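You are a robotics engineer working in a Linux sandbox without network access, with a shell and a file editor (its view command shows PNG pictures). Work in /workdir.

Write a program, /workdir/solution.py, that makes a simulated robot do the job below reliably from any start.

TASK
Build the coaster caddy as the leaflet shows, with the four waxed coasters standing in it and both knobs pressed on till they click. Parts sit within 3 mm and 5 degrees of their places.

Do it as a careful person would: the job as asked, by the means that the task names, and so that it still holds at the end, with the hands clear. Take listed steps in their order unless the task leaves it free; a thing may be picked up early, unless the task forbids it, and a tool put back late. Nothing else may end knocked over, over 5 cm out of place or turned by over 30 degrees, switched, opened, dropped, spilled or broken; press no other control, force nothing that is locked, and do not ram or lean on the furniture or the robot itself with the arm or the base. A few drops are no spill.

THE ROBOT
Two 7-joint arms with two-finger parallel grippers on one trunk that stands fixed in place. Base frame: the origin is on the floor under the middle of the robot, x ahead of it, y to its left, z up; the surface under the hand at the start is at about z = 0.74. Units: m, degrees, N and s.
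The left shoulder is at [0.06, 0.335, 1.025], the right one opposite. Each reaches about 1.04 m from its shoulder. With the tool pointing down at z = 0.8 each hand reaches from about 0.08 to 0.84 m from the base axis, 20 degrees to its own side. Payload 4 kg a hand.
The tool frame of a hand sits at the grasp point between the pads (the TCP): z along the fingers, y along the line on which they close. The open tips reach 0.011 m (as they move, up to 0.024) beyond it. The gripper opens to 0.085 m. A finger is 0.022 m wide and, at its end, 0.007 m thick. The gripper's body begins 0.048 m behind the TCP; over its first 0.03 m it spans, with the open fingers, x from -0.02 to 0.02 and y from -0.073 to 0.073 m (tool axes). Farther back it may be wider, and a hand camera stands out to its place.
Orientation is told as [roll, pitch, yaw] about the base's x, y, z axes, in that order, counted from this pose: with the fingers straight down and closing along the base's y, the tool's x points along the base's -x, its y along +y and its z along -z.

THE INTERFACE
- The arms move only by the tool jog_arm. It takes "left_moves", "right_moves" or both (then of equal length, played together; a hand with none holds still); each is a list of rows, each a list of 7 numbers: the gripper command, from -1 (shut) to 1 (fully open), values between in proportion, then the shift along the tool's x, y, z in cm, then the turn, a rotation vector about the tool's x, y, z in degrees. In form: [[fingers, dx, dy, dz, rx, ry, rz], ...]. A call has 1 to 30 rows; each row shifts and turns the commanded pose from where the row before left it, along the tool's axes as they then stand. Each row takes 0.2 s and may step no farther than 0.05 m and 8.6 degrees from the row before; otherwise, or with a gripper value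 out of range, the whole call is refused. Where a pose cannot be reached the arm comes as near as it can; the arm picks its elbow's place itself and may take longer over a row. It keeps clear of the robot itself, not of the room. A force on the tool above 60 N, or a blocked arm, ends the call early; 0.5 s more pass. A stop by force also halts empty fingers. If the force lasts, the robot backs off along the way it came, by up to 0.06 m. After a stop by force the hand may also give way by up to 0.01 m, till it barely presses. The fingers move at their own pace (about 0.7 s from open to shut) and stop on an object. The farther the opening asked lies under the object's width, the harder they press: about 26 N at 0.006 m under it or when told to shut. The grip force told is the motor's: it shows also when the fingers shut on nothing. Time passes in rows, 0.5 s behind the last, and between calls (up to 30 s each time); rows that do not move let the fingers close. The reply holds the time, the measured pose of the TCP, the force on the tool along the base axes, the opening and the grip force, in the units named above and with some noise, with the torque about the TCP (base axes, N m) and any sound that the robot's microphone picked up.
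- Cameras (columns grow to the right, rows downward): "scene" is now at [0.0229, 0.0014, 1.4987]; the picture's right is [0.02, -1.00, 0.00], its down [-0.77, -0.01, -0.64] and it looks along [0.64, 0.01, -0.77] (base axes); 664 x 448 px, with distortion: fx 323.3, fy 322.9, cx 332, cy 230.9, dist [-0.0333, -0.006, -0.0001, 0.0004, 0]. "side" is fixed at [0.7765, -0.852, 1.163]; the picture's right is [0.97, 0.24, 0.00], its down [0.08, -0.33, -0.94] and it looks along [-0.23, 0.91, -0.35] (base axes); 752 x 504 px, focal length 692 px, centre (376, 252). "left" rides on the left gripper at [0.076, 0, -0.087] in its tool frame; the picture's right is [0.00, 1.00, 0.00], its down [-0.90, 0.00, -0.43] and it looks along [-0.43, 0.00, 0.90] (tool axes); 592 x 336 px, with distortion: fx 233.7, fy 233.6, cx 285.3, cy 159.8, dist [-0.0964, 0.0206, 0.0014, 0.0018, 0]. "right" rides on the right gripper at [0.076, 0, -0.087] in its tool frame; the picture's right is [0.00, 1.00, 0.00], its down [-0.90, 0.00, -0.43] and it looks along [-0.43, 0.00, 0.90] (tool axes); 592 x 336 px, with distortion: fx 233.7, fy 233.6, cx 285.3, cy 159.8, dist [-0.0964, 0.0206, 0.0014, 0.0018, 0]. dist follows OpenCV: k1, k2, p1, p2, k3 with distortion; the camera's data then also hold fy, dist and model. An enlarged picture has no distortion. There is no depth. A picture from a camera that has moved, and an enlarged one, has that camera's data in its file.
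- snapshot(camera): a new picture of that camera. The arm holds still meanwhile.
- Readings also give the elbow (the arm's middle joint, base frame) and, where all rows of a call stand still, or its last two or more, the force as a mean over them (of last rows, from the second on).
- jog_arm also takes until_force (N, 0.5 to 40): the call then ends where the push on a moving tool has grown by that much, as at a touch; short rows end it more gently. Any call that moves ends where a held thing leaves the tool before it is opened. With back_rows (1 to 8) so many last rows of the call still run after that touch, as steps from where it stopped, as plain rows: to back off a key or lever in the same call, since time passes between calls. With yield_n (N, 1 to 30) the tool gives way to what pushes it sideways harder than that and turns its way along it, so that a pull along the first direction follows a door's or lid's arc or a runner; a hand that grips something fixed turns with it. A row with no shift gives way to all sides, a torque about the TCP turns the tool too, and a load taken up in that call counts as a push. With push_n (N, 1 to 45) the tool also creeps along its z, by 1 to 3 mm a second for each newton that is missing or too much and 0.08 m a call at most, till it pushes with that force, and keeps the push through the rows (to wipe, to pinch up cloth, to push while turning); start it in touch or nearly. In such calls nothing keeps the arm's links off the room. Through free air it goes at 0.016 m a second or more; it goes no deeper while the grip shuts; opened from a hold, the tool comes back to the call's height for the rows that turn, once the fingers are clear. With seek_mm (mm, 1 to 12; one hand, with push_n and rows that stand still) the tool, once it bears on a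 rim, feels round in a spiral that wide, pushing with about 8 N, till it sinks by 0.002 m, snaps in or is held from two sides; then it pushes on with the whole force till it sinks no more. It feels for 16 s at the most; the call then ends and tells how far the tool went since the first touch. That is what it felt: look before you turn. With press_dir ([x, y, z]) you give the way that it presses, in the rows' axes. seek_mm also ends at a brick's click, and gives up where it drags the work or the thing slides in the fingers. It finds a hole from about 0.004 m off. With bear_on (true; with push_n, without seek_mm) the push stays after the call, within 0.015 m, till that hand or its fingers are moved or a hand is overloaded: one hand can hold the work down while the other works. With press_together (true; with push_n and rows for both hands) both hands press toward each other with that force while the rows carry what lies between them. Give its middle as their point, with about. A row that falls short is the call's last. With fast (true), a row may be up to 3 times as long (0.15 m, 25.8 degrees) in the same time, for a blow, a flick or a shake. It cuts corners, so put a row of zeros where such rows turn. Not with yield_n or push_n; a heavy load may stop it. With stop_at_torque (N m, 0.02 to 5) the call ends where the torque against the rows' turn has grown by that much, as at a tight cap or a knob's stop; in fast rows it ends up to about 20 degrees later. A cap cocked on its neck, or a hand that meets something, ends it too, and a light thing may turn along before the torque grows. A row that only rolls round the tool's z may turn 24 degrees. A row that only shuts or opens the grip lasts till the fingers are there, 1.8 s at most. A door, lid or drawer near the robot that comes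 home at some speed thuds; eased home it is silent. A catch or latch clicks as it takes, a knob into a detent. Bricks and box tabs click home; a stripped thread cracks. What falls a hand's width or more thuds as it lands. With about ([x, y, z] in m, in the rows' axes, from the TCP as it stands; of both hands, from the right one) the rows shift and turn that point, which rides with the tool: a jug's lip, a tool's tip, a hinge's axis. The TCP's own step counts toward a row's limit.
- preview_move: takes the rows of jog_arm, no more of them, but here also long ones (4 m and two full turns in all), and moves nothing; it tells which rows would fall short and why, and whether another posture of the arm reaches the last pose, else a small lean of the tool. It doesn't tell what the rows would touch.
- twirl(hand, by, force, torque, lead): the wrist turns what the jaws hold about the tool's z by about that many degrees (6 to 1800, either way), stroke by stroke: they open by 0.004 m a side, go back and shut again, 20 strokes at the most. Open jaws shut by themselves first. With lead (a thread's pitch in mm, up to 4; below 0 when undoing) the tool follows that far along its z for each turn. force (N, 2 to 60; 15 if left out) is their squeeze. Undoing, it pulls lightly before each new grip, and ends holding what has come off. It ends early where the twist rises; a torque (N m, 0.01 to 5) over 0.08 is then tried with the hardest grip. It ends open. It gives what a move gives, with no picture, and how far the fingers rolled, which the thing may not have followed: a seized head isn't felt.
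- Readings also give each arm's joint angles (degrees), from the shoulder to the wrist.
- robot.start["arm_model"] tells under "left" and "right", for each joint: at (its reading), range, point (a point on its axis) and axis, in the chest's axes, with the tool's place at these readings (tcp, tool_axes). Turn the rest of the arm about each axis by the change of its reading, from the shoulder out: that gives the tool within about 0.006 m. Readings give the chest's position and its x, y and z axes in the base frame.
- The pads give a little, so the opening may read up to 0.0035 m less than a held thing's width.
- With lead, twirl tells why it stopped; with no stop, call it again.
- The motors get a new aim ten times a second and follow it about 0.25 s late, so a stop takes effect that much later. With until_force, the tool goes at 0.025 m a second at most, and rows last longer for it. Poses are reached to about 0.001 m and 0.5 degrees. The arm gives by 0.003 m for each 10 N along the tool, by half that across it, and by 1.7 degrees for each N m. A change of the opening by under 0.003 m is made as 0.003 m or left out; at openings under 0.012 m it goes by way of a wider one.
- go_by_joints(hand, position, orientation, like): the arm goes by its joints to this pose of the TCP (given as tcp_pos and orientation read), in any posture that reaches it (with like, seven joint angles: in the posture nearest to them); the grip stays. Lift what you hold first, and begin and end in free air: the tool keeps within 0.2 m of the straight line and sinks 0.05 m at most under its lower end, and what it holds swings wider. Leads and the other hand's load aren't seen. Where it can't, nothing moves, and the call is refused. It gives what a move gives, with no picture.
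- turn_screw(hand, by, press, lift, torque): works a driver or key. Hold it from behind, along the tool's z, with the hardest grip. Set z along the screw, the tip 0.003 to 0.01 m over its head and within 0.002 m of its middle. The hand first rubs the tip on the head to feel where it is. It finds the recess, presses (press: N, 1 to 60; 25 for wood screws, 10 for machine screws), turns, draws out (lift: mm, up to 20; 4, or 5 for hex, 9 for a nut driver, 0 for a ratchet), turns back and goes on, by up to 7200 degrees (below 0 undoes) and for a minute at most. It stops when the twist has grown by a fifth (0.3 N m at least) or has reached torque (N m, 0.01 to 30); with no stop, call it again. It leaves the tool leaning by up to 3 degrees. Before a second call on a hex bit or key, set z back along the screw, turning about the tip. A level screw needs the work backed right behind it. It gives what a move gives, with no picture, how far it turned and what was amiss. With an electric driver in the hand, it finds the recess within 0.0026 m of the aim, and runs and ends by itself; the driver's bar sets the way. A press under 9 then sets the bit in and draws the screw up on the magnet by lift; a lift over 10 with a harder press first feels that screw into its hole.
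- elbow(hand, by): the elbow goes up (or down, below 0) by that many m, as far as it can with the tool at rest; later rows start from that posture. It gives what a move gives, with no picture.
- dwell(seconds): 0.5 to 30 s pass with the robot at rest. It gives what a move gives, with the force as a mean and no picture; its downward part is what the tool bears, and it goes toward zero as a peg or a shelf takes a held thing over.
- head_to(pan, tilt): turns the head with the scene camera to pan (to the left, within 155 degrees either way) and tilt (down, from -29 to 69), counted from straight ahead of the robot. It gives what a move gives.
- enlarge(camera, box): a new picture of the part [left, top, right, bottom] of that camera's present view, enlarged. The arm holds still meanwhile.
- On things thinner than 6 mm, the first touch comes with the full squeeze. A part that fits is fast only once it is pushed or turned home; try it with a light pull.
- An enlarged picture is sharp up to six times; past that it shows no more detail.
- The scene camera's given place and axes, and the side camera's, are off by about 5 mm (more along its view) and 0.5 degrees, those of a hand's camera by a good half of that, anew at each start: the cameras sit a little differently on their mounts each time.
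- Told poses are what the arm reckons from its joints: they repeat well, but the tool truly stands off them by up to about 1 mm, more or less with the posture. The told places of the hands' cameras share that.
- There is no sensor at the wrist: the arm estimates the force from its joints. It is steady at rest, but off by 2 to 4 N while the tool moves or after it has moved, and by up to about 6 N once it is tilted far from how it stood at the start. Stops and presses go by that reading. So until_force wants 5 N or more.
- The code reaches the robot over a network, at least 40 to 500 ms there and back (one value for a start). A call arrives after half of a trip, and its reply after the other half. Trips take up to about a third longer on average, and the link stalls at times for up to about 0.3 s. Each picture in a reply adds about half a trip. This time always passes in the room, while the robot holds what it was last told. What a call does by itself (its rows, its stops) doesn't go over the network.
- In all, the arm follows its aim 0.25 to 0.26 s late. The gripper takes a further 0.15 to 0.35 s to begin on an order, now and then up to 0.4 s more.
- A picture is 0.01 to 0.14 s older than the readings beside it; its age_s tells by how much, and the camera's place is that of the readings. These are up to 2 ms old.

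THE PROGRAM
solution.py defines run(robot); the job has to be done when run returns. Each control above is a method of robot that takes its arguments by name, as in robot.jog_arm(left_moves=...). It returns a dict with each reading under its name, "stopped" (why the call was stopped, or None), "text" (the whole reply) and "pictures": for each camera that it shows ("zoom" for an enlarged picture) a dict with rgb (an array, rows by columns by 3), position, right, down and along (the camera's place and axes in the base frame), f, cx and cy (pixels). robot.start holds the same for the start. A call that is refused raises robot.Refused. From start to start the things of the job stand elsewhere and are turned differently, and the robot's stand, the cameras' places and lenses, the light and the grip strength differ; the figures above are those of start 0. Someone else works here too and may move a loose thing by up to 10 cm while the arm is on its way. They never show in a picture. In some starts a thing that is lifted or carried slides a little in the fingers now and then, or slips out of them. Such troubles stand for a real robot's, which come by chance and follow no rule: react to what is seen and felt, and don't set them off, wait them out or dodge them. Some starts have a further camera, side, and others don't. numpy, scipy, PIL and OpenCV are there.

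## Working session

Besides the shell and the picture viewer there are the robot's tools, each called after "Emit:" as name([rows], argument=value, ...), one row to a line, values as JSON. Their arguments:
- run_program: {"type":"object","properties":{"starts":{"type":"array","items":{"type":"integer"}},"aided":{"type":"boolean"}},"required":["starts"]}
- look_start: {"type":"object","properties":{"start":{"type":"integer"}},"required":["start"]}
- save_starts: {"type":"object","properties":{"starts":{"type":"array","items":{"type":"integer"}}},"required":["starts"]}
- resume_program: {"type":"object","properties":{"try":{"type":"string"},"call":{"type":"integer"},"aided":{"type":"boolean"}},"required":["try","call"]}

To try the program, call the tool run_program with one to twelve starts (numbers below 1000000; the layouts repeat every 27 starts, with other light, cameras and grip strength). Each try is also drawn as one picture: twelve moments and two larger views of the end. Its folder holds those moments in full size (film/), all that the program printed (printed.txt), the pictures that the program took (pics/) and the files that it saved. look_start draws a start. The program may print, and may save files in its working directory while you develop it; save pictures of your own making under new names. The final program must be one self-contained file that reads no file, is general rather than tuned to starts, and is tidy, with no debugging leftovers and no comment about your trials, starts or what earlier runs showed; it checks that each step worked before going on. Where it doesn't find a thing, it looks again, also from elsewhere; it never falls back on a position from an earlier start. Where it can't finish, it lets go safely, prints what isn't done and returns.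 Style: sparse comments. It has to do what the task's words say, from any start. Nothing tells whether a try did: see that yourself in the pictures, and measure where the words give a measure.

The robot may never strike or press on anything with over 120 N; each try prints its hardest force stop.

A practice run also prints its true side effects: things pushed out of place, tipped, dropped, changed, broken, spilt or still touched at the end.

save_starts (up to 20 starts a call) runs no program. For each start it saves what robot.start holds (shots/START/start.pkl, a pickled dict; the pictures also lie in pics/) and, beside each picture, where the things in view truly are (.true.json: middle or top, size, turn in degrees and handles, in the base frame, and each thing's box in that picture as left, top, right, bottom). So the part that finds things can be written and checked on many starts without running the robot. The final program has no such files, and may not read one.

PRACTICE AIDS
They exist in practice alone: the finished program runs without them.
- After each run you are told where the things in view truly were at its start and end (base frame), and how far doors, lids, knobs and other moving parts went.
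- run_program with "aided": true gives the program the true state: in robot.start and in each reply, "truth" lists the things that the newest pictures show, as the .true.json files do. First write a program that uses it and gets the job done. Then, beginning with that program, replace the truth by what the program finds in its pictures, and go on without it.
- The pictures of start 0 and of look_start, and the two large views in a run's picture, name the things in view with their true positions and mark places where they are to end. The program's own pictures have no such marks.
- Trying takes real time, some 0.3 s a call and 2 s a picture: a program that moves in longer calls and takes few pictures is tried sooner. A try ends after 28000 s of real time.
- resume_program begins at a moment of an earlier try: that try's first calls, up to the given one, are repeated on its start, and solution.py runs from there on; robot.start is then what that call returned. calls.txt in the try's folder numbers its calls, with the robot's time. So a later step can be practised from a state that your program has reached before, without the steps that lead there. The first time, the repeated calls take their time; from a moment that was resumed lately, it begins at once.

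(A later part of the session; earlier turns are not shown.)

```bash
cd /workdir && cp -r dev dev_v6 && ./mk.sh && wc -l dev/p*.py solution.py && cat mk.sh
```

```text
2218 solution.py
   345 dev/p1_geom.py
   434 dev/p2_vision.py
   263 dev/p3_arm.py
   367 dev/p4_kit.py
   673 dev/p5_job.py
    46 dev/plan_test.py
  2218 solution.py
  4346 total
#!/bin/sh
# ./mk.sh [final]
cd /workdir
if [ "$1" = final ]; then cat dev/p[0-9]_*.py > solution.py; else cat dev/p[0-9]_*.py dev/dbg.py > solution.py; fi
python3 -m py_compile solution.py && wc -l solution.py
```

```bash
cd /workdir && cat dev/p1_geom.py dev/p2_vision.py
```

```text
"""Builds the coaster caddy: end pieces, rails, coasters, handle bar, knobs.

Parts are found by fitting their edges to pictures. Lengths are in m and angles in
degrees; only the drawings of the kit and of the hand are in mm.
"""
from dataclasses import dataclass, field, replace
from functools import cached_property, lru_cache, partial
from itertools import product

import cv2
import numpy as np
from scipy import ndimage, sparse
from scipy.spatial import ConvexHull
from scipy.spatial.transform import Rotation

MM = 1e-3
TABLE = 0.74
DOWN = np.diag([-1.0, 1.0, -1.0, 1.0])
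UP = np.array([0.0, 0.0, 1.0])
RANDOM = np.random.default_rng(0)


class Trouble(Exception):
    """A step didn't work."""


# ---------------------------------------------------------------- poses

def pose(p=(0, 0, 0), yaw=0.0, pitch=0.0, roll=0.0):
    T = np.eye(4)
    T[:3, :3] = Rotation.from_euler("xyz", [roll, pitch, yaw], degrees=True).as_matrix()
    T[:3, 3] = p
    return T


def twist(v):
    """The pose for a shift (m) and a rotation vector (radians)."""
    T = np.eye(4)
    T[:3, :3] = Rotation.from_rotvec(v[3:]).as_matrix()
    T[:3, 3] = v[:3]
    return T


def untwist(T):
    return np.r_[T[:3, 3], Rotation.from_matrix(T[:3, :3]).as_rotvec()]


def inverse(T):
    return np.linalg.inv(T)


def apply(T, points):
    return np.asarray(points, float) @ T[:3, :3].T + T[:3, 3]


def shifted(T, by):
    T = T.copy()
    T[:3, 3] += by
    return T


def raised(T, by):
    return shifted(T, by * UP)


def turning(a, b):
    """The least turn that takes one direction to another."""
    axis = np.cross(a, b)
    return twist(np.r_[0, 0, 0, unit(axis) * np.arctan2(norm(axis), np.dot(a, b))])


def heading(T):
    return np.degrees(np.arctan2(-T[0, 1], T[1, 1]))


def wrap(angle):
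    return (angle + 180) % 360 - 180


def norm(v):
    return np.linalg.norm(v, axis=-1)


def unit(v):
    return v / np.maximum(norm(v), 1e-12)[..., None]


def gap(A, B):
    """Distance and angle between two poses."""
    v = untwist(inverse(A) @ B)
    return norm(v[:3]), np.degrees(norm(v[3:]))


# ---------------------------------------------------------------- shapes

EDGE = np.dtype([("at", float, 3), ("along", float, 3), ("n1", float, 3), ("n2", float, 3),
                 ("bevel", float), ("smooth", bool), ("share", float)])


class Solid:
    """A convex body: its planes, and points along its edges."""

    def __init__(self, planes, wire):
        self.planes, self.wire = planes, wire
        self.centre = (wire.min(0) + wire.max(0)) / 2
        self.radius = norm(wire - self.centre).max()

    @classmethod
    def around(cls, corners):
        points = np.asarray(corners, float) * MM
        hull = ConvexHull(points)
        wire = [points[hull.vertices]]
        for a, b, _, _ in hull_edges(hull):
            wire.append(np.linspace(a, b, int(norm(b - a) / 0.006) + 2)[1:-1])
        return cls(np.unique(hull.equations.round(7), axis=0), np.vstack(wire))

    def moved(self, T):
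        normals = self.planes[:, :3] @ T[:3, :3].T
        return Solid(np.c_[normals, self.planes[:, 3] - normals @ T[:3, 3]], apply(T, self.wire))

    def distance(self, points):
        return (points @ self.planes[:, :3].T + self.planes[:, 3]).max(1)

    def hides(self, points, eye):
        near = points @ self.planes[:, :3].T + self.planes[:, 3]
        far = self.planes[:, :3] @ eye + self.planes[:, 3]
        with np.errstate(divide="ignore", invalid="ignore"):
            cross = near / (near - far)
        enter = np.where(near > 0, np.where(far < 0, cross, 2.0), 0.0).max(1)
        leave = np.where((near <= 0) & (far > 0), cross, 1.0).min(1)
        return enter < leave


def hull_edges(hull):
    for i, face in enumerate(hull.simplices):
        for k, j in enumerate(hull.neighbors[i]):
            n1, n2 = hull.equations[i, :3], hull.equations[j, :3]
            if j > i and n1 @ n2 < 0.99999:
                a, b = hull.points[np.delete(face, k)]
                yield a, b, n1, n2


def edge(a, b, n1, n2, bevel=0.0, smooth=False):
    length = norm(b - a)
    count = max(1, int(length / 0.004))
    marks = np.zeros(count, EDGE)
    marks["at"] = a + np.outer((np.arange(count) + 0.5) / count, b - a)
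    marks["along"], marks["n1"], marks["n2"] = (b - a) / length, n1, n2
    marks["bevel"], marks["smooth"] = bevel * MM, smooth
    marks["share"] = min(1.0, length / 0.004) / np.sqrt(count)
    return marks


class Shape:
    """Solids, which hide and obstruct, and marks along the edges that show in pictures."""

    def __init__(self, solids=(), marks=()):
        self.solids = list(solids)
        self.marks = np.concatenate([np.zeros(0, EDGE), *marks])

    def __add__(self, other):
        return Shape(self.solids + other.solids, [self.marks, other.marks])

    def moved(self, T):
        marks = self.marks.copy()
        marks["at"] = apply(T, marks["at"])
        for name in ("along", "n1", "n2"):
            marks[name] = marks[name] @ T[:3, :3].T
        return Shape([s.moved(T) for s in self.solids], [marks])

    def points(self):
        return np.vstack([s.wire for s in self.solids])

    def distance(self, points):
        return np.min([s.distance(points) for s in self.solids], 0)

    def middle(self):
        return (self.points().min(0) + self.points().max(0)) / 2

    def reach(self):
        return norm(self.points() - self.middle()).max()

    def apart(self, A, B):
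        """The farthest that one of its points moves between two poses."""
        return norm(apply(A, self.points()) - apply(B, self.points())).max()


def lift_outline(outline, level, axis):
    return np.insert(np.asarray(outline, float), axis, level, axis=1)


def slab(outline, lo, hi, axis=2):
    corners = np.vstack([lift_outline(outline, lo, axis), lift_outline(outline, hi, axis)])
    return Shape([Solid.around(corners)])


def rims(outline, lo, hi, axis=2, bevel=0.6, hole=False):
    """The edges of an anticlockwise outline drawn out from lo to hi, or the mouth of a hole."""
    flat = np.asarray(outline, float)
    run = unit(np.roll(flat, -1, 0) - flat)
    out = lift_outline(run[:, ::-1] * [1, -1], 0, axis) * (-1 if hole else 1)
    low, high = (lift_outline(flat, level, axis) * MM for level in (lo, hi))
    cap, marks = np.eye(3)[axis], []
    for i in range(len(flat)):
        marks.append(edge(high[i], high[(i + 1) % len(flat)], cap, out[i], bevel))
        if hole:
            continue
        marks.append(edge(low[i], low[(i + 1) % len(flat)], -cap, out[i], bevel))
        if run[i - 1, 0] * run[i, 1] > run[i - 1, 1] * run[i, 0]:
            marks.append(edge(low[i], high[i], out[i - 1], out[i], smooth=out[i - 1] @ out[i] > 0.8))
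    return Shape(marks=marks)


def prism(outline, lo, hi, axis=2, bevel=0.6):
    return slab(outline, lo, hi, axis) + rims(outline, lo, hi, axis, bevel)


def rectangle(x0, x1, y0, y1):
    return [(x0, y0), (x1, y0), (x1, y1), (x0, y1)]


def circle(radius, x=0.0, sides=16):
    turn = np.arange(sides) * 2 * np.pi / sides
    return np.c_[x + radius * np.cos(turn), radius * np.sin(turn)]


def rounded(half_x, half_y, radius):
    return [(sx * (half_x - radius) + radius * np.cos(a), sy * (half_y - radius) + radius * np.sin(a))
            for k, (sx, sy) in enumerate([(1, 1), (-1, 1), (-1, -1), (1, -1)])
            for a in np.radians(90 * k + np.array([0, 30, 60, 90]))]


def mirrored(half):
    return half + [(-x, z) for x, z in reversed(half)]


def lathe(profile):
    corners = np.vstack([lift_outline(circle(r), z, 2) for r, z in profile])
    marks = [edge(*e, smooth=True) for e in hull_edges(ConvexHull(corners * MM))]
    return Shape([Solid.around(corners)], marks)


def column(place, radius, top):
    return slab(circle(radius / MM), 0, top / MM).moved(pose((*place[:2], 0)))


def total(shapes):
    return sum(shapes, Shape())


def clearance(one, other, limit=0.03):
    """The least distance between two shapes, told only up to the limit."""
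    if not one.solids or not other.solids:
        return limit
    centres = [np.array([s.centre for s in shape.solids]) for shape in (one, other)]
    radii = [np.array([s.radius for s in shape.solids]) for shape in (one, other)]
    bound = norm(centres[0][:, None] - centres[1]) - radii[0][:, None] - radii[1]
    for i, j in zip(*np.nonzero(bound < limit)):
        a, b = one.solids[i], other.solids[j]
        if b.distance(a.centre[None])[0] - a.radius < limit:
            limit = min(limit, a.distance(b.wire).min(), b.distance(a.wire).min())
    return limit


# ---------------------------------------------------------------- the kit
# Each part has x along its length, y through its gripped width and z up.

def draw_base():
    pockets = [rectangle(x - 8, x + 8, -48.1, 48.1) for x in (-39, -13, 13, 39)]
    pockets += [rectangle(x - 6.4, x + 6.4, -25.4, 25.4) for x in (-66, 66)]
    return prism(rounded(86, 68, 5), -20, 0) + total(rims(p, 0, 0, bevel=1.1, hole=True) for p in pockets)


def draw_end():
    side = [(25, -13.5), (25, 0), (67, 0), (67, 36), (60.5, 36), (60.5, 24), (49.5, 24), (49.5, 36),
            (43.5, 42), (15, 112), (15, 132)]
    pieces = [rectangle(-25, 25, -13.5, 0), rectangle(-67, 67, 0, 24), rectangle(60.5, 67, 24, 36),
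              rectangle(-67, -60.5, 24, 36), mirrored(side[6:9]), mirrored(side[8:10]), mirrored(side[9:])]
    peg = lathe([(4.5, 132), (4.5, 153), (3.5, 154)])
    return total(slab(p, -6, 6, 1) for p in pieces) + rims(mirrored(side), -6, 6, 1) + peg


def draw_rail():
    side = [(59.5, 0), (59.5, 8), (72.5, 8), (72.5, 0), (84, 0), (84, 22)]
    return slab(rectangle(-84, 84, 0, 22), -5, 5, 1) + rims(mirrored(side), -5, 5, 1)


def draw_coaster():
    wood = prism(rectangle(-47.5, 47.5, 0, 95), -7.5, 4.5, 1, 0.8)
    cork = prism(rectangle(-46.5, 46.5, 1, 94), 4.5, 7.5, 1, 0.0)
    shape = wood + cork
    return Shape(shape.solids, [shape.marks[abs(shape.marks["at"][:, 1] - 0.0045) > 1e-6]])


def draw_bar():
    holes = [rims(circle(5, x, 12), 12, 12, bevel=0.8, hole=True) for x in (-66, 66)]
    return prism(rounded(82, 13, 8), 0, 12) + total(holes)


SHAPES = {"base": draw_base(), "end piece": draw_end(), "rail": draw_rail(), "coaster": draw_coaster(),
          "handle bar": draw_bar(), "knob": lathe([(10, 0), (10, 16), (8, 20), (4, 22)]),
          "rack": prism(rounded(57, 89, 5), -20, 0), "stand": prism(rounded(57, 51, 5), -20, 0),
          "leaflet": prism([(0, 0), (193, 0), (134, 265)], -210, 210, 0, 0.0)}


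def finger_length(opening):
    """How far the tips reach beyond the TCP."""
    return np.sqrt(0.057 ** 2 - (opening / 2 - 0.0063) ** 2) - 0.033


@lru_cache(maxsize=None)
def draw_hand(opening):
    """The gripper, its camera and the wrist in the tool frame, at an opening in whole mm."""
    y, z = opening / 2, finger_length(opening * MM) / MM - 24
    pivot = np.array([57 + opening * 0.12, -66 - opening * 0.2])
    outlines = [(11, rectangle(y, y + 6.5, z - 13.5, z + 24)),
                (7.5, [(y, z - 20), (y + 13, z - 20), (y + 13, z + 12), (y + 11, z + 17.5), (y, z + 17.5)]),
                (13.5, [(y + 1, z - 17), (y + 15, z - 16), (y + 31, z - 22), (y + 28, z - 33), (y + 1, z - 30)]),
                (19.5, [(y + 1, z - 24), (y + 13, z - 24), (19, -84), (7, -84)]),
                (17, [(y + 20, z - 30), (y + 31, z - 24), pivot + (7, 0), pivot + (0, -7), (35, -82), (33, -60)])]
    parts = [slab(np.array(o, float) * [side, 1], -half, half, 0) for side in (1, -1) for half, o in outlines]
    camera = [(65, -93), (87, -83), (98, -106), (77, -116)]
    parts += [slab(mirrored([(19, -49), (42, -80), (38, -102)]), -17, 17, 0),
              slab(circle(39, sides=8), -160, -100), slab(circle(48, sides=8), -330, -160),
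              slab(rectangle(-55, -30, -14, 14), -121, -83), slab(rectangle(20, 82, -46, 46), -185, -150),
              slab(camera, -14, 14, 1), slab([(38, -120), (75, -103), (77, -112), (38, -129)], -6, 6, 1)]
    return total(parts)


def hand_shape(opening):
    return draw_hand(int(round(opening / MM)))


def finger_shape(opening):
    return Shape(hand_shape(opening).solids[:10])


def draw_pads():
    """The edges of the fully open pads that the hand's camera sees best."""
    outline = [(-11, -26.5), (11, -26.5), (11, 8.5), (8.5, 11), (-8.5, 11), (-11, 8.5)]
    pads = total(prism(outline, lo, lo + 5.2, 1, 0.0) for lo in (43.8, -49))
    rubber = total(prism(outline, lo, lo + 1.3, 1, 0.0) for lo in (42.5, -43.8))
    x, y, z = rubber.marks["at"].T / MM
    grey, dark = pads.marks["at"][:, 0] > 10.9 * MM, (abs(y) < 42.6) & (z > -14) & (x < 8.5)
    return Shape(pads.solids + rubber.solids, [pads.marks[grey], rubber.marks[dark]])


# ---------------------------------------------------------------- pictures

BENCH = np.array([(x, y, TABLE) for x in np.arange(0.16, 1.0, 0.007) for y in np.arange(-0.66, 0.46, 0.007)])


def camera_pose(position, right, down, along):
    T = pose(position)
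    T[:3, :3] = Rotation.from_matrix(np.transpose([right, down, along])).as_matrix()
    return T


def tones_of(rgb):
    """Brightness, redness and yellowness, such that their differences don't depend on the light."""
    r, g, b = np.moveaxis(np.log(rgb), -1, 0)
    return np.stack([g, 2 * (r - g), g - b], -1)


class Picture:
    def __init__(self, data, T=None, hand=Shape()):
        self.data, self.hand = data, hand
        self.T = camera_pose(data["position"], data["right"], data["down"], data["along"]) if T is None else T
        self.focal = np.array([data["f"], data.get("fy") or data["f"]])
        self.middle = np.array([data["cx"], data["cy"]]) - 0.5
        self.lens = np.zeros(5) if data.get("dist") is None else np.asarray(data["dist"], float)
        self.rgb = cv2.GaussianBlur(np.asarray(data["rgb"], np.float32), (0, 0), 0.7) + 8
        self.size = np.array(self.rgb.shape[1::-1])
        self.tones = tones_of(self.rgb)

    @property
    def eye(self):
        return self.T[:3, 3]

    def project(self, points):
        v = (points - self.eye) @ self.T[:3, :3]
        depth = np.maximum(v[..., 2], 1e-3)
        x, y = v[..., 0] / depth, v[..., 1] / depth
        k1, k2, p1, p2, k3 = self.lens
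        r = np.minimum(x * x + y * y, 2.5)
        gain = 1 + r * (k1 + r * (k2 + r * k3))
        bent = [x * gain + 2 * p1 * x * y + p2 * (r + 2 * x * x), y * gain + p1 * (r + 2 * y * y) + 2 * p2 * x * y]
        return np.stack(bent, -1) * self.focal + self.middle

    def rays(self, pixels):
        flat = cv2.undistortPoints(((pixels - self.middle) / self.focal)[:, None], np.eye(3), self.lens)[:, 0]
        return np.c_[flat, np.ones(len(flat))] @ self.T[:3, :3].T

    def inside(self, pixels, margin=3):
        return ((pixels >= margin) & (pixels <= self.size - 1 - margin)).all(-1)

    def pixel_size(self, point):
        return (point - self.eye) @ self.T[:3, 2] / self.focal[0]

    def hidden(self, points, screens):
        hidden = np.zeros(len(points), bool)
        for solid in self.hand.solids + screens.solids:
< truncated lines 403-498 >
...eturn np.concatenate([cv2.remap(image, p[..., 0], p[..., 1], cv2.INTER_LINEAR, borderMode=cv2.BORDER_REPLICATE) for p in parts])


# ---------------------------------------------------------------- fitting

def spread(x, y, z, roll, pitch, yaw):
    """Standard deviations of a pose along its own axes, from mm and degrees."""
    return np.maximum(np.r_[np.array([x, y, z]) * MM, np.radians([roll, pitch, yaw])], 1e-6)


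@dataclass
class Guess:
    """A shape at a pose that a fit may change by about its spread."""
    shape: Shape
    T: np.ndarray
    spread: np.ndarray
    change: np.ndarray = field(default_factory=lambda: np.zeros(6))
    support: float = 0.0
    match: float = 0.0
    seen: int = 0
    score: float = 0.0

    def placed(self):
        return self.shape.moved(self.T)


def measure(picture, T, placed, screens, window):
    """For each visible mark: pixels per twist of T, then its edge's offset and strength, noise, window and share."""
    marks = picture.visible(placed, screens)
    if not len(marks):
        return np.zeros((0, 11))
    at, axes = marks["at"], T[:3, :3]
    size = picture.pixel_size(at)
    width = np.maximum(window / size, 1.2)
    across, found, strength = picture.edges_near(marks, min(np.ceil(2 * np.median(width)), 40))
    best = np.arange(len(marks)), (np.sqrt(strength) * np.exp(-0.5 * (found / width[:, None]) ** 2)).argmax(1)
    here = picture.project(at)
    slopes = np.stack([((picture.project(at + d) - here) * across).sum(1) / 1e-4 for d in np.eye(3) * 1e-4], 1)
    return np.c_[slopes @ axes, np.cross(at - T[:3, 3], slopes) @ axes, found[best], strength[best],
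                 np.hypot(0.25, 0.00025 / size), width, marks["share"]]


def fit(pictures, guess, screens=Shape(), reach=0.004):
    """Moves the guess till its edges lie on the pictures' edges."""
    prior = guess.spread ** -2.0
    for window in [reach * 0.55 ** k for k in range(9) if reach * 0.55 ** k > 0.001] + [0.001, 0.0008]:
        placed = guess.placed()
        table = np.vstack([measure(picture, guess.T, placed, screens, window) for picture in pictures])
        levers, (found, strength, noise, width, share) = table[:, :6], table[:, 6:].T
        clear = strength ** 2 / (strength ** 2 + 0.03 ** 2)
        move = np.zeros(6)
        for soft in (3.0, 2.0, 1.5, 1.5):
            miss = (found - levers @ move) / (soft * np.maximum(noise, width / 3))
            weight = clear * share / noise ** 2 / (1 + miss ** 2) ** 2
            move = np.linalg.solve(levers.T @ (levers * weight[:, None]) + np.diag(prior),
                                   levers.T @ (weight * found) - prior * guess.change)
        guess.T, guess.change = guess.T @ twist(move), guess.change + move
    guess.seen = len(table)
    if guess.seen:
        guess.support = np.mean((strength > 0.02) & (abs(found) < 2.5 * noise))
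        guess.match = np.average(clear * np.exp(-0.25 * (found / noise) ** 2), weights=share)
    return guess


def search(picture, shape, T, span, turn, screens=Shape(), step=0.002):
    """The shift in T's own x and y, and the turn about its z, that best lay the shape on edges."""
    layers = widened(picture.edges, max(1.5, step / picture.pixel_size(T[:3, 3])))
    grid = np.arange(-int(span / step), int(span / step) + 1) * step
    shifts = np.array([(x, y, 0.0) for x in grid for y in grid if np.hypot(x, y) <= span]) @ T[:3, :3].T
    angle = np.degrees(1.5 * step / max(norm(shape.marks["at"][:, :2]).max(), step))
    best = (0.0, T)
    for yaw in np.arange(-int(turn / angle), int(turn / angle) + 1) * angle:
        turned = T @ pose(yaw=yaw)
        marks = picture.visible(shape.moved(turned), screens)
        if len(marks) < 6:
            continue
        marks = marks[::1 + len(marks) // 160]
        layer = direction_of(*picture.normals(marks)[2].T)
        pixels = picture.project(marks["at"] + shifts[:, None]).round().astype(int)
        x, y = np.clip(pixels, 0, picture.size - 1).transpose(2, 0, 1)
        scores = (layers[layer, y, x] * picture.inside(pixels)) @ marks["share"] / marks["share"].sum()
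        if scores.max() > best[0]:
            best = (scores.max(), shifted(turned, shifts[scores.argmax()]))
    return best


def probes(shape, off=0.013, level=True):
    """Points inside a shape, and a level ring or a whole shell round it."""
    corners = shape.points()
    cloud = np.random.default_rng(0).uniform(corners.min(0) - 0.02, corners.max(0) + 0.02, (6000, 3))
    core = cloud[shape.distance(cloud) < -0.002][:60]
    if level:
        cloud[:, 2] = core[:, 2].mean()
    return core, cloud[abs(shape.distance(cloud) - off) < 0.003][:40]


def likeness(picture, image, points, places):
    pixels = picture.project(points + places[:, None])
    return (sample(image, pixels) * picture.inside(pixels, 0)).mean(1)


def detect(picture, shape, wood, rest, screens, body=None, turn=180):
    """The best fit of a shape that lies anywhere on the bench as rest shows, or None.

    The body is the part of the shape that is made of that wood. Its colour
    proposes poses, and the edges judge them.
    """
    image = picture.without(picture.woods[wood], screens)
    core, ring = probes((body or shape).moved(rest))
    places = BENCH - (0, 0, TABLE)
    pixels = picture.project(places + core.mean(0))
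    near = sample(cv2.dilate(image, np.ones((9, 9))), pixels[None])[0]
    places = places[(near > 0.5) & picture.inside(pixels)]
    proposals = []
    for yaw in np.arange(0, turn, 6) if len(places) else []:
        R = pose(yaw=yaw)
        scores = likeness(picture, image, apply(R, core), places) - 0.6 * likeness(picture, image, apply(R, ring), places)
        proposals += [(scores[i], pose(places[i], yaw)) for i in np.argsort(-scores)[:40] if scores[i] > 0.3]
    best, tried = None, []
    for _, P in sorted(proposals, key=lambda proposal: -proposal[0]):
        if len(tried) < 5 and all(d > 0.02 or 20 < a < turn - 20 for d, a in (gap(P, Q) for Q in tried)):
            tried.append(P)
            guess = refit(picture, shape, P @ rest, screens, 0.012, 8 if turn > 6 else 0)
            colour = likeness(picture, image, apply(guess.T @ inverse(rest), core), np.zeros((1, 3)))[0]
            guess.score = guess.support * colour
            if guess.seen > 8 and guess.score > (best.score if best else 0.4):
                best = guess
    return best


def refit(picture, shape, T, screens, span, turn):
    """Fits a shape that lies level, within this span and turn of T."""
    upright = pose(T[:3, 3])
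    guess = Guess(shape.moved(inverse(upright) @ T), upright, spread(5, 5, 0.7, 0.2, 0.2, 2 if turn else 0))
    if span:
        guess.T = search(picture, guess.shape, upright, span, turn, screens)[1]
    fit([picture], guess, screens, 0.003)
    guess.shape, guess.T = shape, pose((*guess.T[:2, 3], T[2, 3]), heading(guess.T)) @ inverse(upright) @ T
    return guess


def shown(picture, shape, screens):
    """The share of a placed shape that nothing hides."""
    core = probes(shape)[0]
    return np.mean(picture.inside(picture.project(core), 10) & ~picture.hidden(core, screens))


def wood_share(picture, shape, wood, screens):
    core = probes(shape)[0]
    core = core[picture.inside(picture.project(core)) & ~picture.hidden(core, screens)]
    return likeness(picture, picture.woods[wood], core, np.zeros((1, 3)))[0] if len(core) > 5 else 0.0


class Watch:
    """The outline of a held part's ends as it shows just after the grasp."""

    def __init__(self, picture, placed, screens):
        marks = picture.visible(placed, screens)
        view = picture.eye - marks["at"]
        marks = marks[(marks["n1"] * view).sum(1) * (marks["n2"] * view).sum(1) < 0]
        pixels, _, across = picture.normals(marks)
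        sink = ((picture.project(marks["at"] - MM * UP) - pixels) * across).sum(1)
        inward = ((picture.project(marks["at"] - MM * (marks["n1"] + marks["n2"])) - pixels) * across).sum(1)
        _, found, strength = picture.edges_near(marks, 3)
        best = np.arange(len(marks)), strength.argmax(1)
        self.ends = Shape(marks=[marks]).moved(inverse(picture.T))
        self.at, self.sink, self.inward = found[best], sink, np.sign(inward)
        self.weight = (sink * self.inward > 0.5) * abs(sink) * marks["share"] * ramp(strength[best], 0.03, 0.1)

    def slid(self, picture, allowed):
        """Whether a later picture shows that they have sunk by more than the allowed mm."""
        if self.weight.sum() < 0.3:
            return False
        marks = self.ends.moved(picture.T).marks
        across, found, strength = picture.edges_near(marks, 14)
        sunk = (found - self.at[:, None]) / np.where(self.weight > 0, self.sink, 1)[:, None]
        edge_there = (strength * ((sunk > -1.5) & (sunk < allowed))).max(1) > 0.03
        within = picture.project(marks["at"]) + across * (self.at + allowed * self.sink + 2 * self.inward)[:, None]
        wood_there = sample(picture.woods["pale"] + picture.woods["walnut"], within[None])[0]
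        return min(np.average(there, weights=self.weight) for there in (edge_there, wood_there)) < 0.25


class Evidence:
    """Rates many poses of a part at once, by the edges and the wood in a picture that known things don't explain."""

    def __init__(self, picture, shape, wood, screens, same_wood):
        self.picture, self.depth = picture, picture.depth(screens).ravel()
        known, marks = np.zeros_like(picture.edges), picture.visible(screens, Shape())
        pixels, along, across = picture.normals(marks)
        for turn, step in product((-1, 0, 1), (-1.3, 0, 1.3)):
            x, y = np.clip(pixels + step * along, 0, picture.size - 1).round().astype(int).T
            known[(direction_of(*across.T) + turn) % 8, y, x] = 1
        self.edges = picture.edges * (1 - 0.8 * np.array([cv2.dilate(layer, np.ones((5, 5))) for layer in known]))
        wood = cv2.morphologyEx(picture.woods[wood], cv2.MORPH_CLOSE, np.ones((7, 7)))
        self.new = cv2.erode(picture.without(wood, same_wood), np.ones((3, 3)))
        self.wood = np.maximum(wood, ramp(picture.rgb[..., 1], 55, 40))  # shaded faces have no colour
        weights = np.cumsum(shape.marks["share"] * np.where(shape.marks["smooth"], 0.1, 1.0))
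        marks = shape.marks[np.searchsorted(weights, np.linspace(0.5, 71.5, 72) / 72 * weights[-1])]
        self.at, self.along, self.n1, self.n2 = (marks[name].T.astype(np.float32) for name in ("at", "along", "n1", "n2"))
        self.sharp = ~marks["smooth"]

    def focus(self, blur):
        layers = widened(self.edges, blur)
        self.layers = (layers - cv2.GaussianBlur(layers.mean(0), (0, 0), 8) - 0.1).ravel()
        wood, new = widened([self.wood, self.new], blur + 3)
        self.colour = (wood - 1 + 0.15 * new).ravel()

    def rate(self, poses):
        picture = self.picture
        seen = (inverse(picture.T) @ poses).astype(np.float32)
        R, t = seen[:, :3, :3], seen[:, :3, 3:]
        (x, y, z), (u, v, w) = (R @ self.at + t).swapaxes(0, 1), (R @ self.along).swapaxes(0, 1)
        eye = -(R * t).sum(1)
        f1, f2 = (eye @ n > (n * self.at).sum(0) for n in (self.n1, self.n2))
        x, y = x / np.maximum(z, 0.01), y / np.maximum(z, 0.01)
        r = np.minimum(x * x + y * y, 2.5)
        gain = 1 + r * (float(picture.lens[0]) + r * float(picture.lens[1]))
        i, j = ((a * gain * float(f) + float(c + 0.5)).astype(np.int32) for a, f, c in zip((x, y), picture.focal, picture.middle))
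        width, height = picture.size.tolist()
        index = (j * width + i).clip(0, width * height - 1)
        free = (i > 0) & (i < width) & (j > 0) & (j < height) & (z < self.depth.take(index) + 0.004)
        edge = self.layers.take(direction_of(v - y * w, x * w - u) * (width * height) + index)
        facing = (f1 ^ f2) | (f1 & self.sharp)
        return (self.colour.take(index) * free).mean(1) + (edge * (facing & free)).sum(1) / (facing.sum(1) + 2)


def climb(evidence, poses):
    """The best poses that random steps from these lead to, best first."""
    rate = lambda poses: np.concatenate([sum(e.rate(part) for e in evidence) for part in np.array_split(poses, len(poses) // 500 + 1)])
    for blur, keep, rounds in ((6, 3000, 15), (4, 1000, 50), (2.5, 250, 100), (1.5, 60, 100)):
        for e in evidence:
            e.focus(blur)
        scores = rate(poses)
        order = np.argsort(-scores)
        cells = np.floor(poses[order, :3, 1:].reshape(-1, 9) / np.tile((0.3, 0.3, 0.008), 3))
        order = order[np.sort(np.unique(cells, axis=0, return_index=True)[1])[:keep]]
        poses, scores = poses[order], scores[order]
        for _ in range(rounds):
            steps = RANDOM.normal(size=(len(poses), 6)) * (RANDOM.random((len(poses), 6)) < 0.5) * spread(*[blur] * 6)
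            tries = poses.copy()
            tries[:, :3, 3] += (poses[:, :3, :3] @ steps[:, :3, None])[..., 0]
            tries[:, :3, :3] = poses[:, :3, :3] @ Rotation.from_rotvec(steps[:, 3:]).as_matrix()
            new = rate(tries)
            poses[new > scores], scores = tries[new > scores], np.maximum(scores, new)
    return poses[np.argsort(-scores)]


def locate(pictures, shape, wood, starts, screens, same_wood):
    """The best fit of a part that lies in any way, from pictures of several sides and poses to start from."""
    centre = pose(shape.middle())
    centred = shape.moved(inverse(centre))
    evidence = [Evidence(picture, centred, wood, screens, same_wood) for picture in pictures]

    def tried(T):
        guess = fit(pictures, Guess(centred, T, spread(5, 5, 5, 8, 5, 5)), screens, 0.003)
        guess.score = np.mean([e.rate(guess.T[None]) for e in evidence]) * guess.match ** 0.5
        return guess

    chosen = []
    for T in climb(evidence, starts @ centre):
        chosen += [T] if len(chosen) < 6 and all(centred.apart(T, other) > 0.005 for other in chosen) else []
    guesses = sorted(map(tried, chosen), key=lambda guess: -guess.score)
    guesses += [tried(guess.T @ pose(yaw=yaw, roll=roll)) for guess, yaw, roll in product(guesses[:2], (0, 180), range(0, 360, 45))]
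    best = max(guesses, key=lambda guess: guess.score)
    best.shape, best.T = shape, best.T @ inverse(centre)
    return best


def engraving(pictures, T, screens):
    """For the two faces of a coaster, how much of a pattern shows there; None for a hidden face."""
    grid = np.array([(x, 0, z) for x in range(-36, 37, 2) for z in range(12, 84, 2)]) * MM
    amounts = []
    for side in (-1, 1):
        face, best = apply(T, grid + (0, side * 0.0075, 0)), (0.25, None)
        for picture in pictures:
            pixels = picture.project(face)
            free = picture.inside(pixels) & ~picture.hidden(face, screens)
            view = free.mean() * unit(picture.eye - face.mean(0)) @ T[:3, 1] * side
            if view > best[0]:
                best = (view, np.ptp(np.percentile(sample(picture.tones, pixels[None, free])[0, :, 0], (10, 80))))
        amounts.append(best[1])
    return amounts
```

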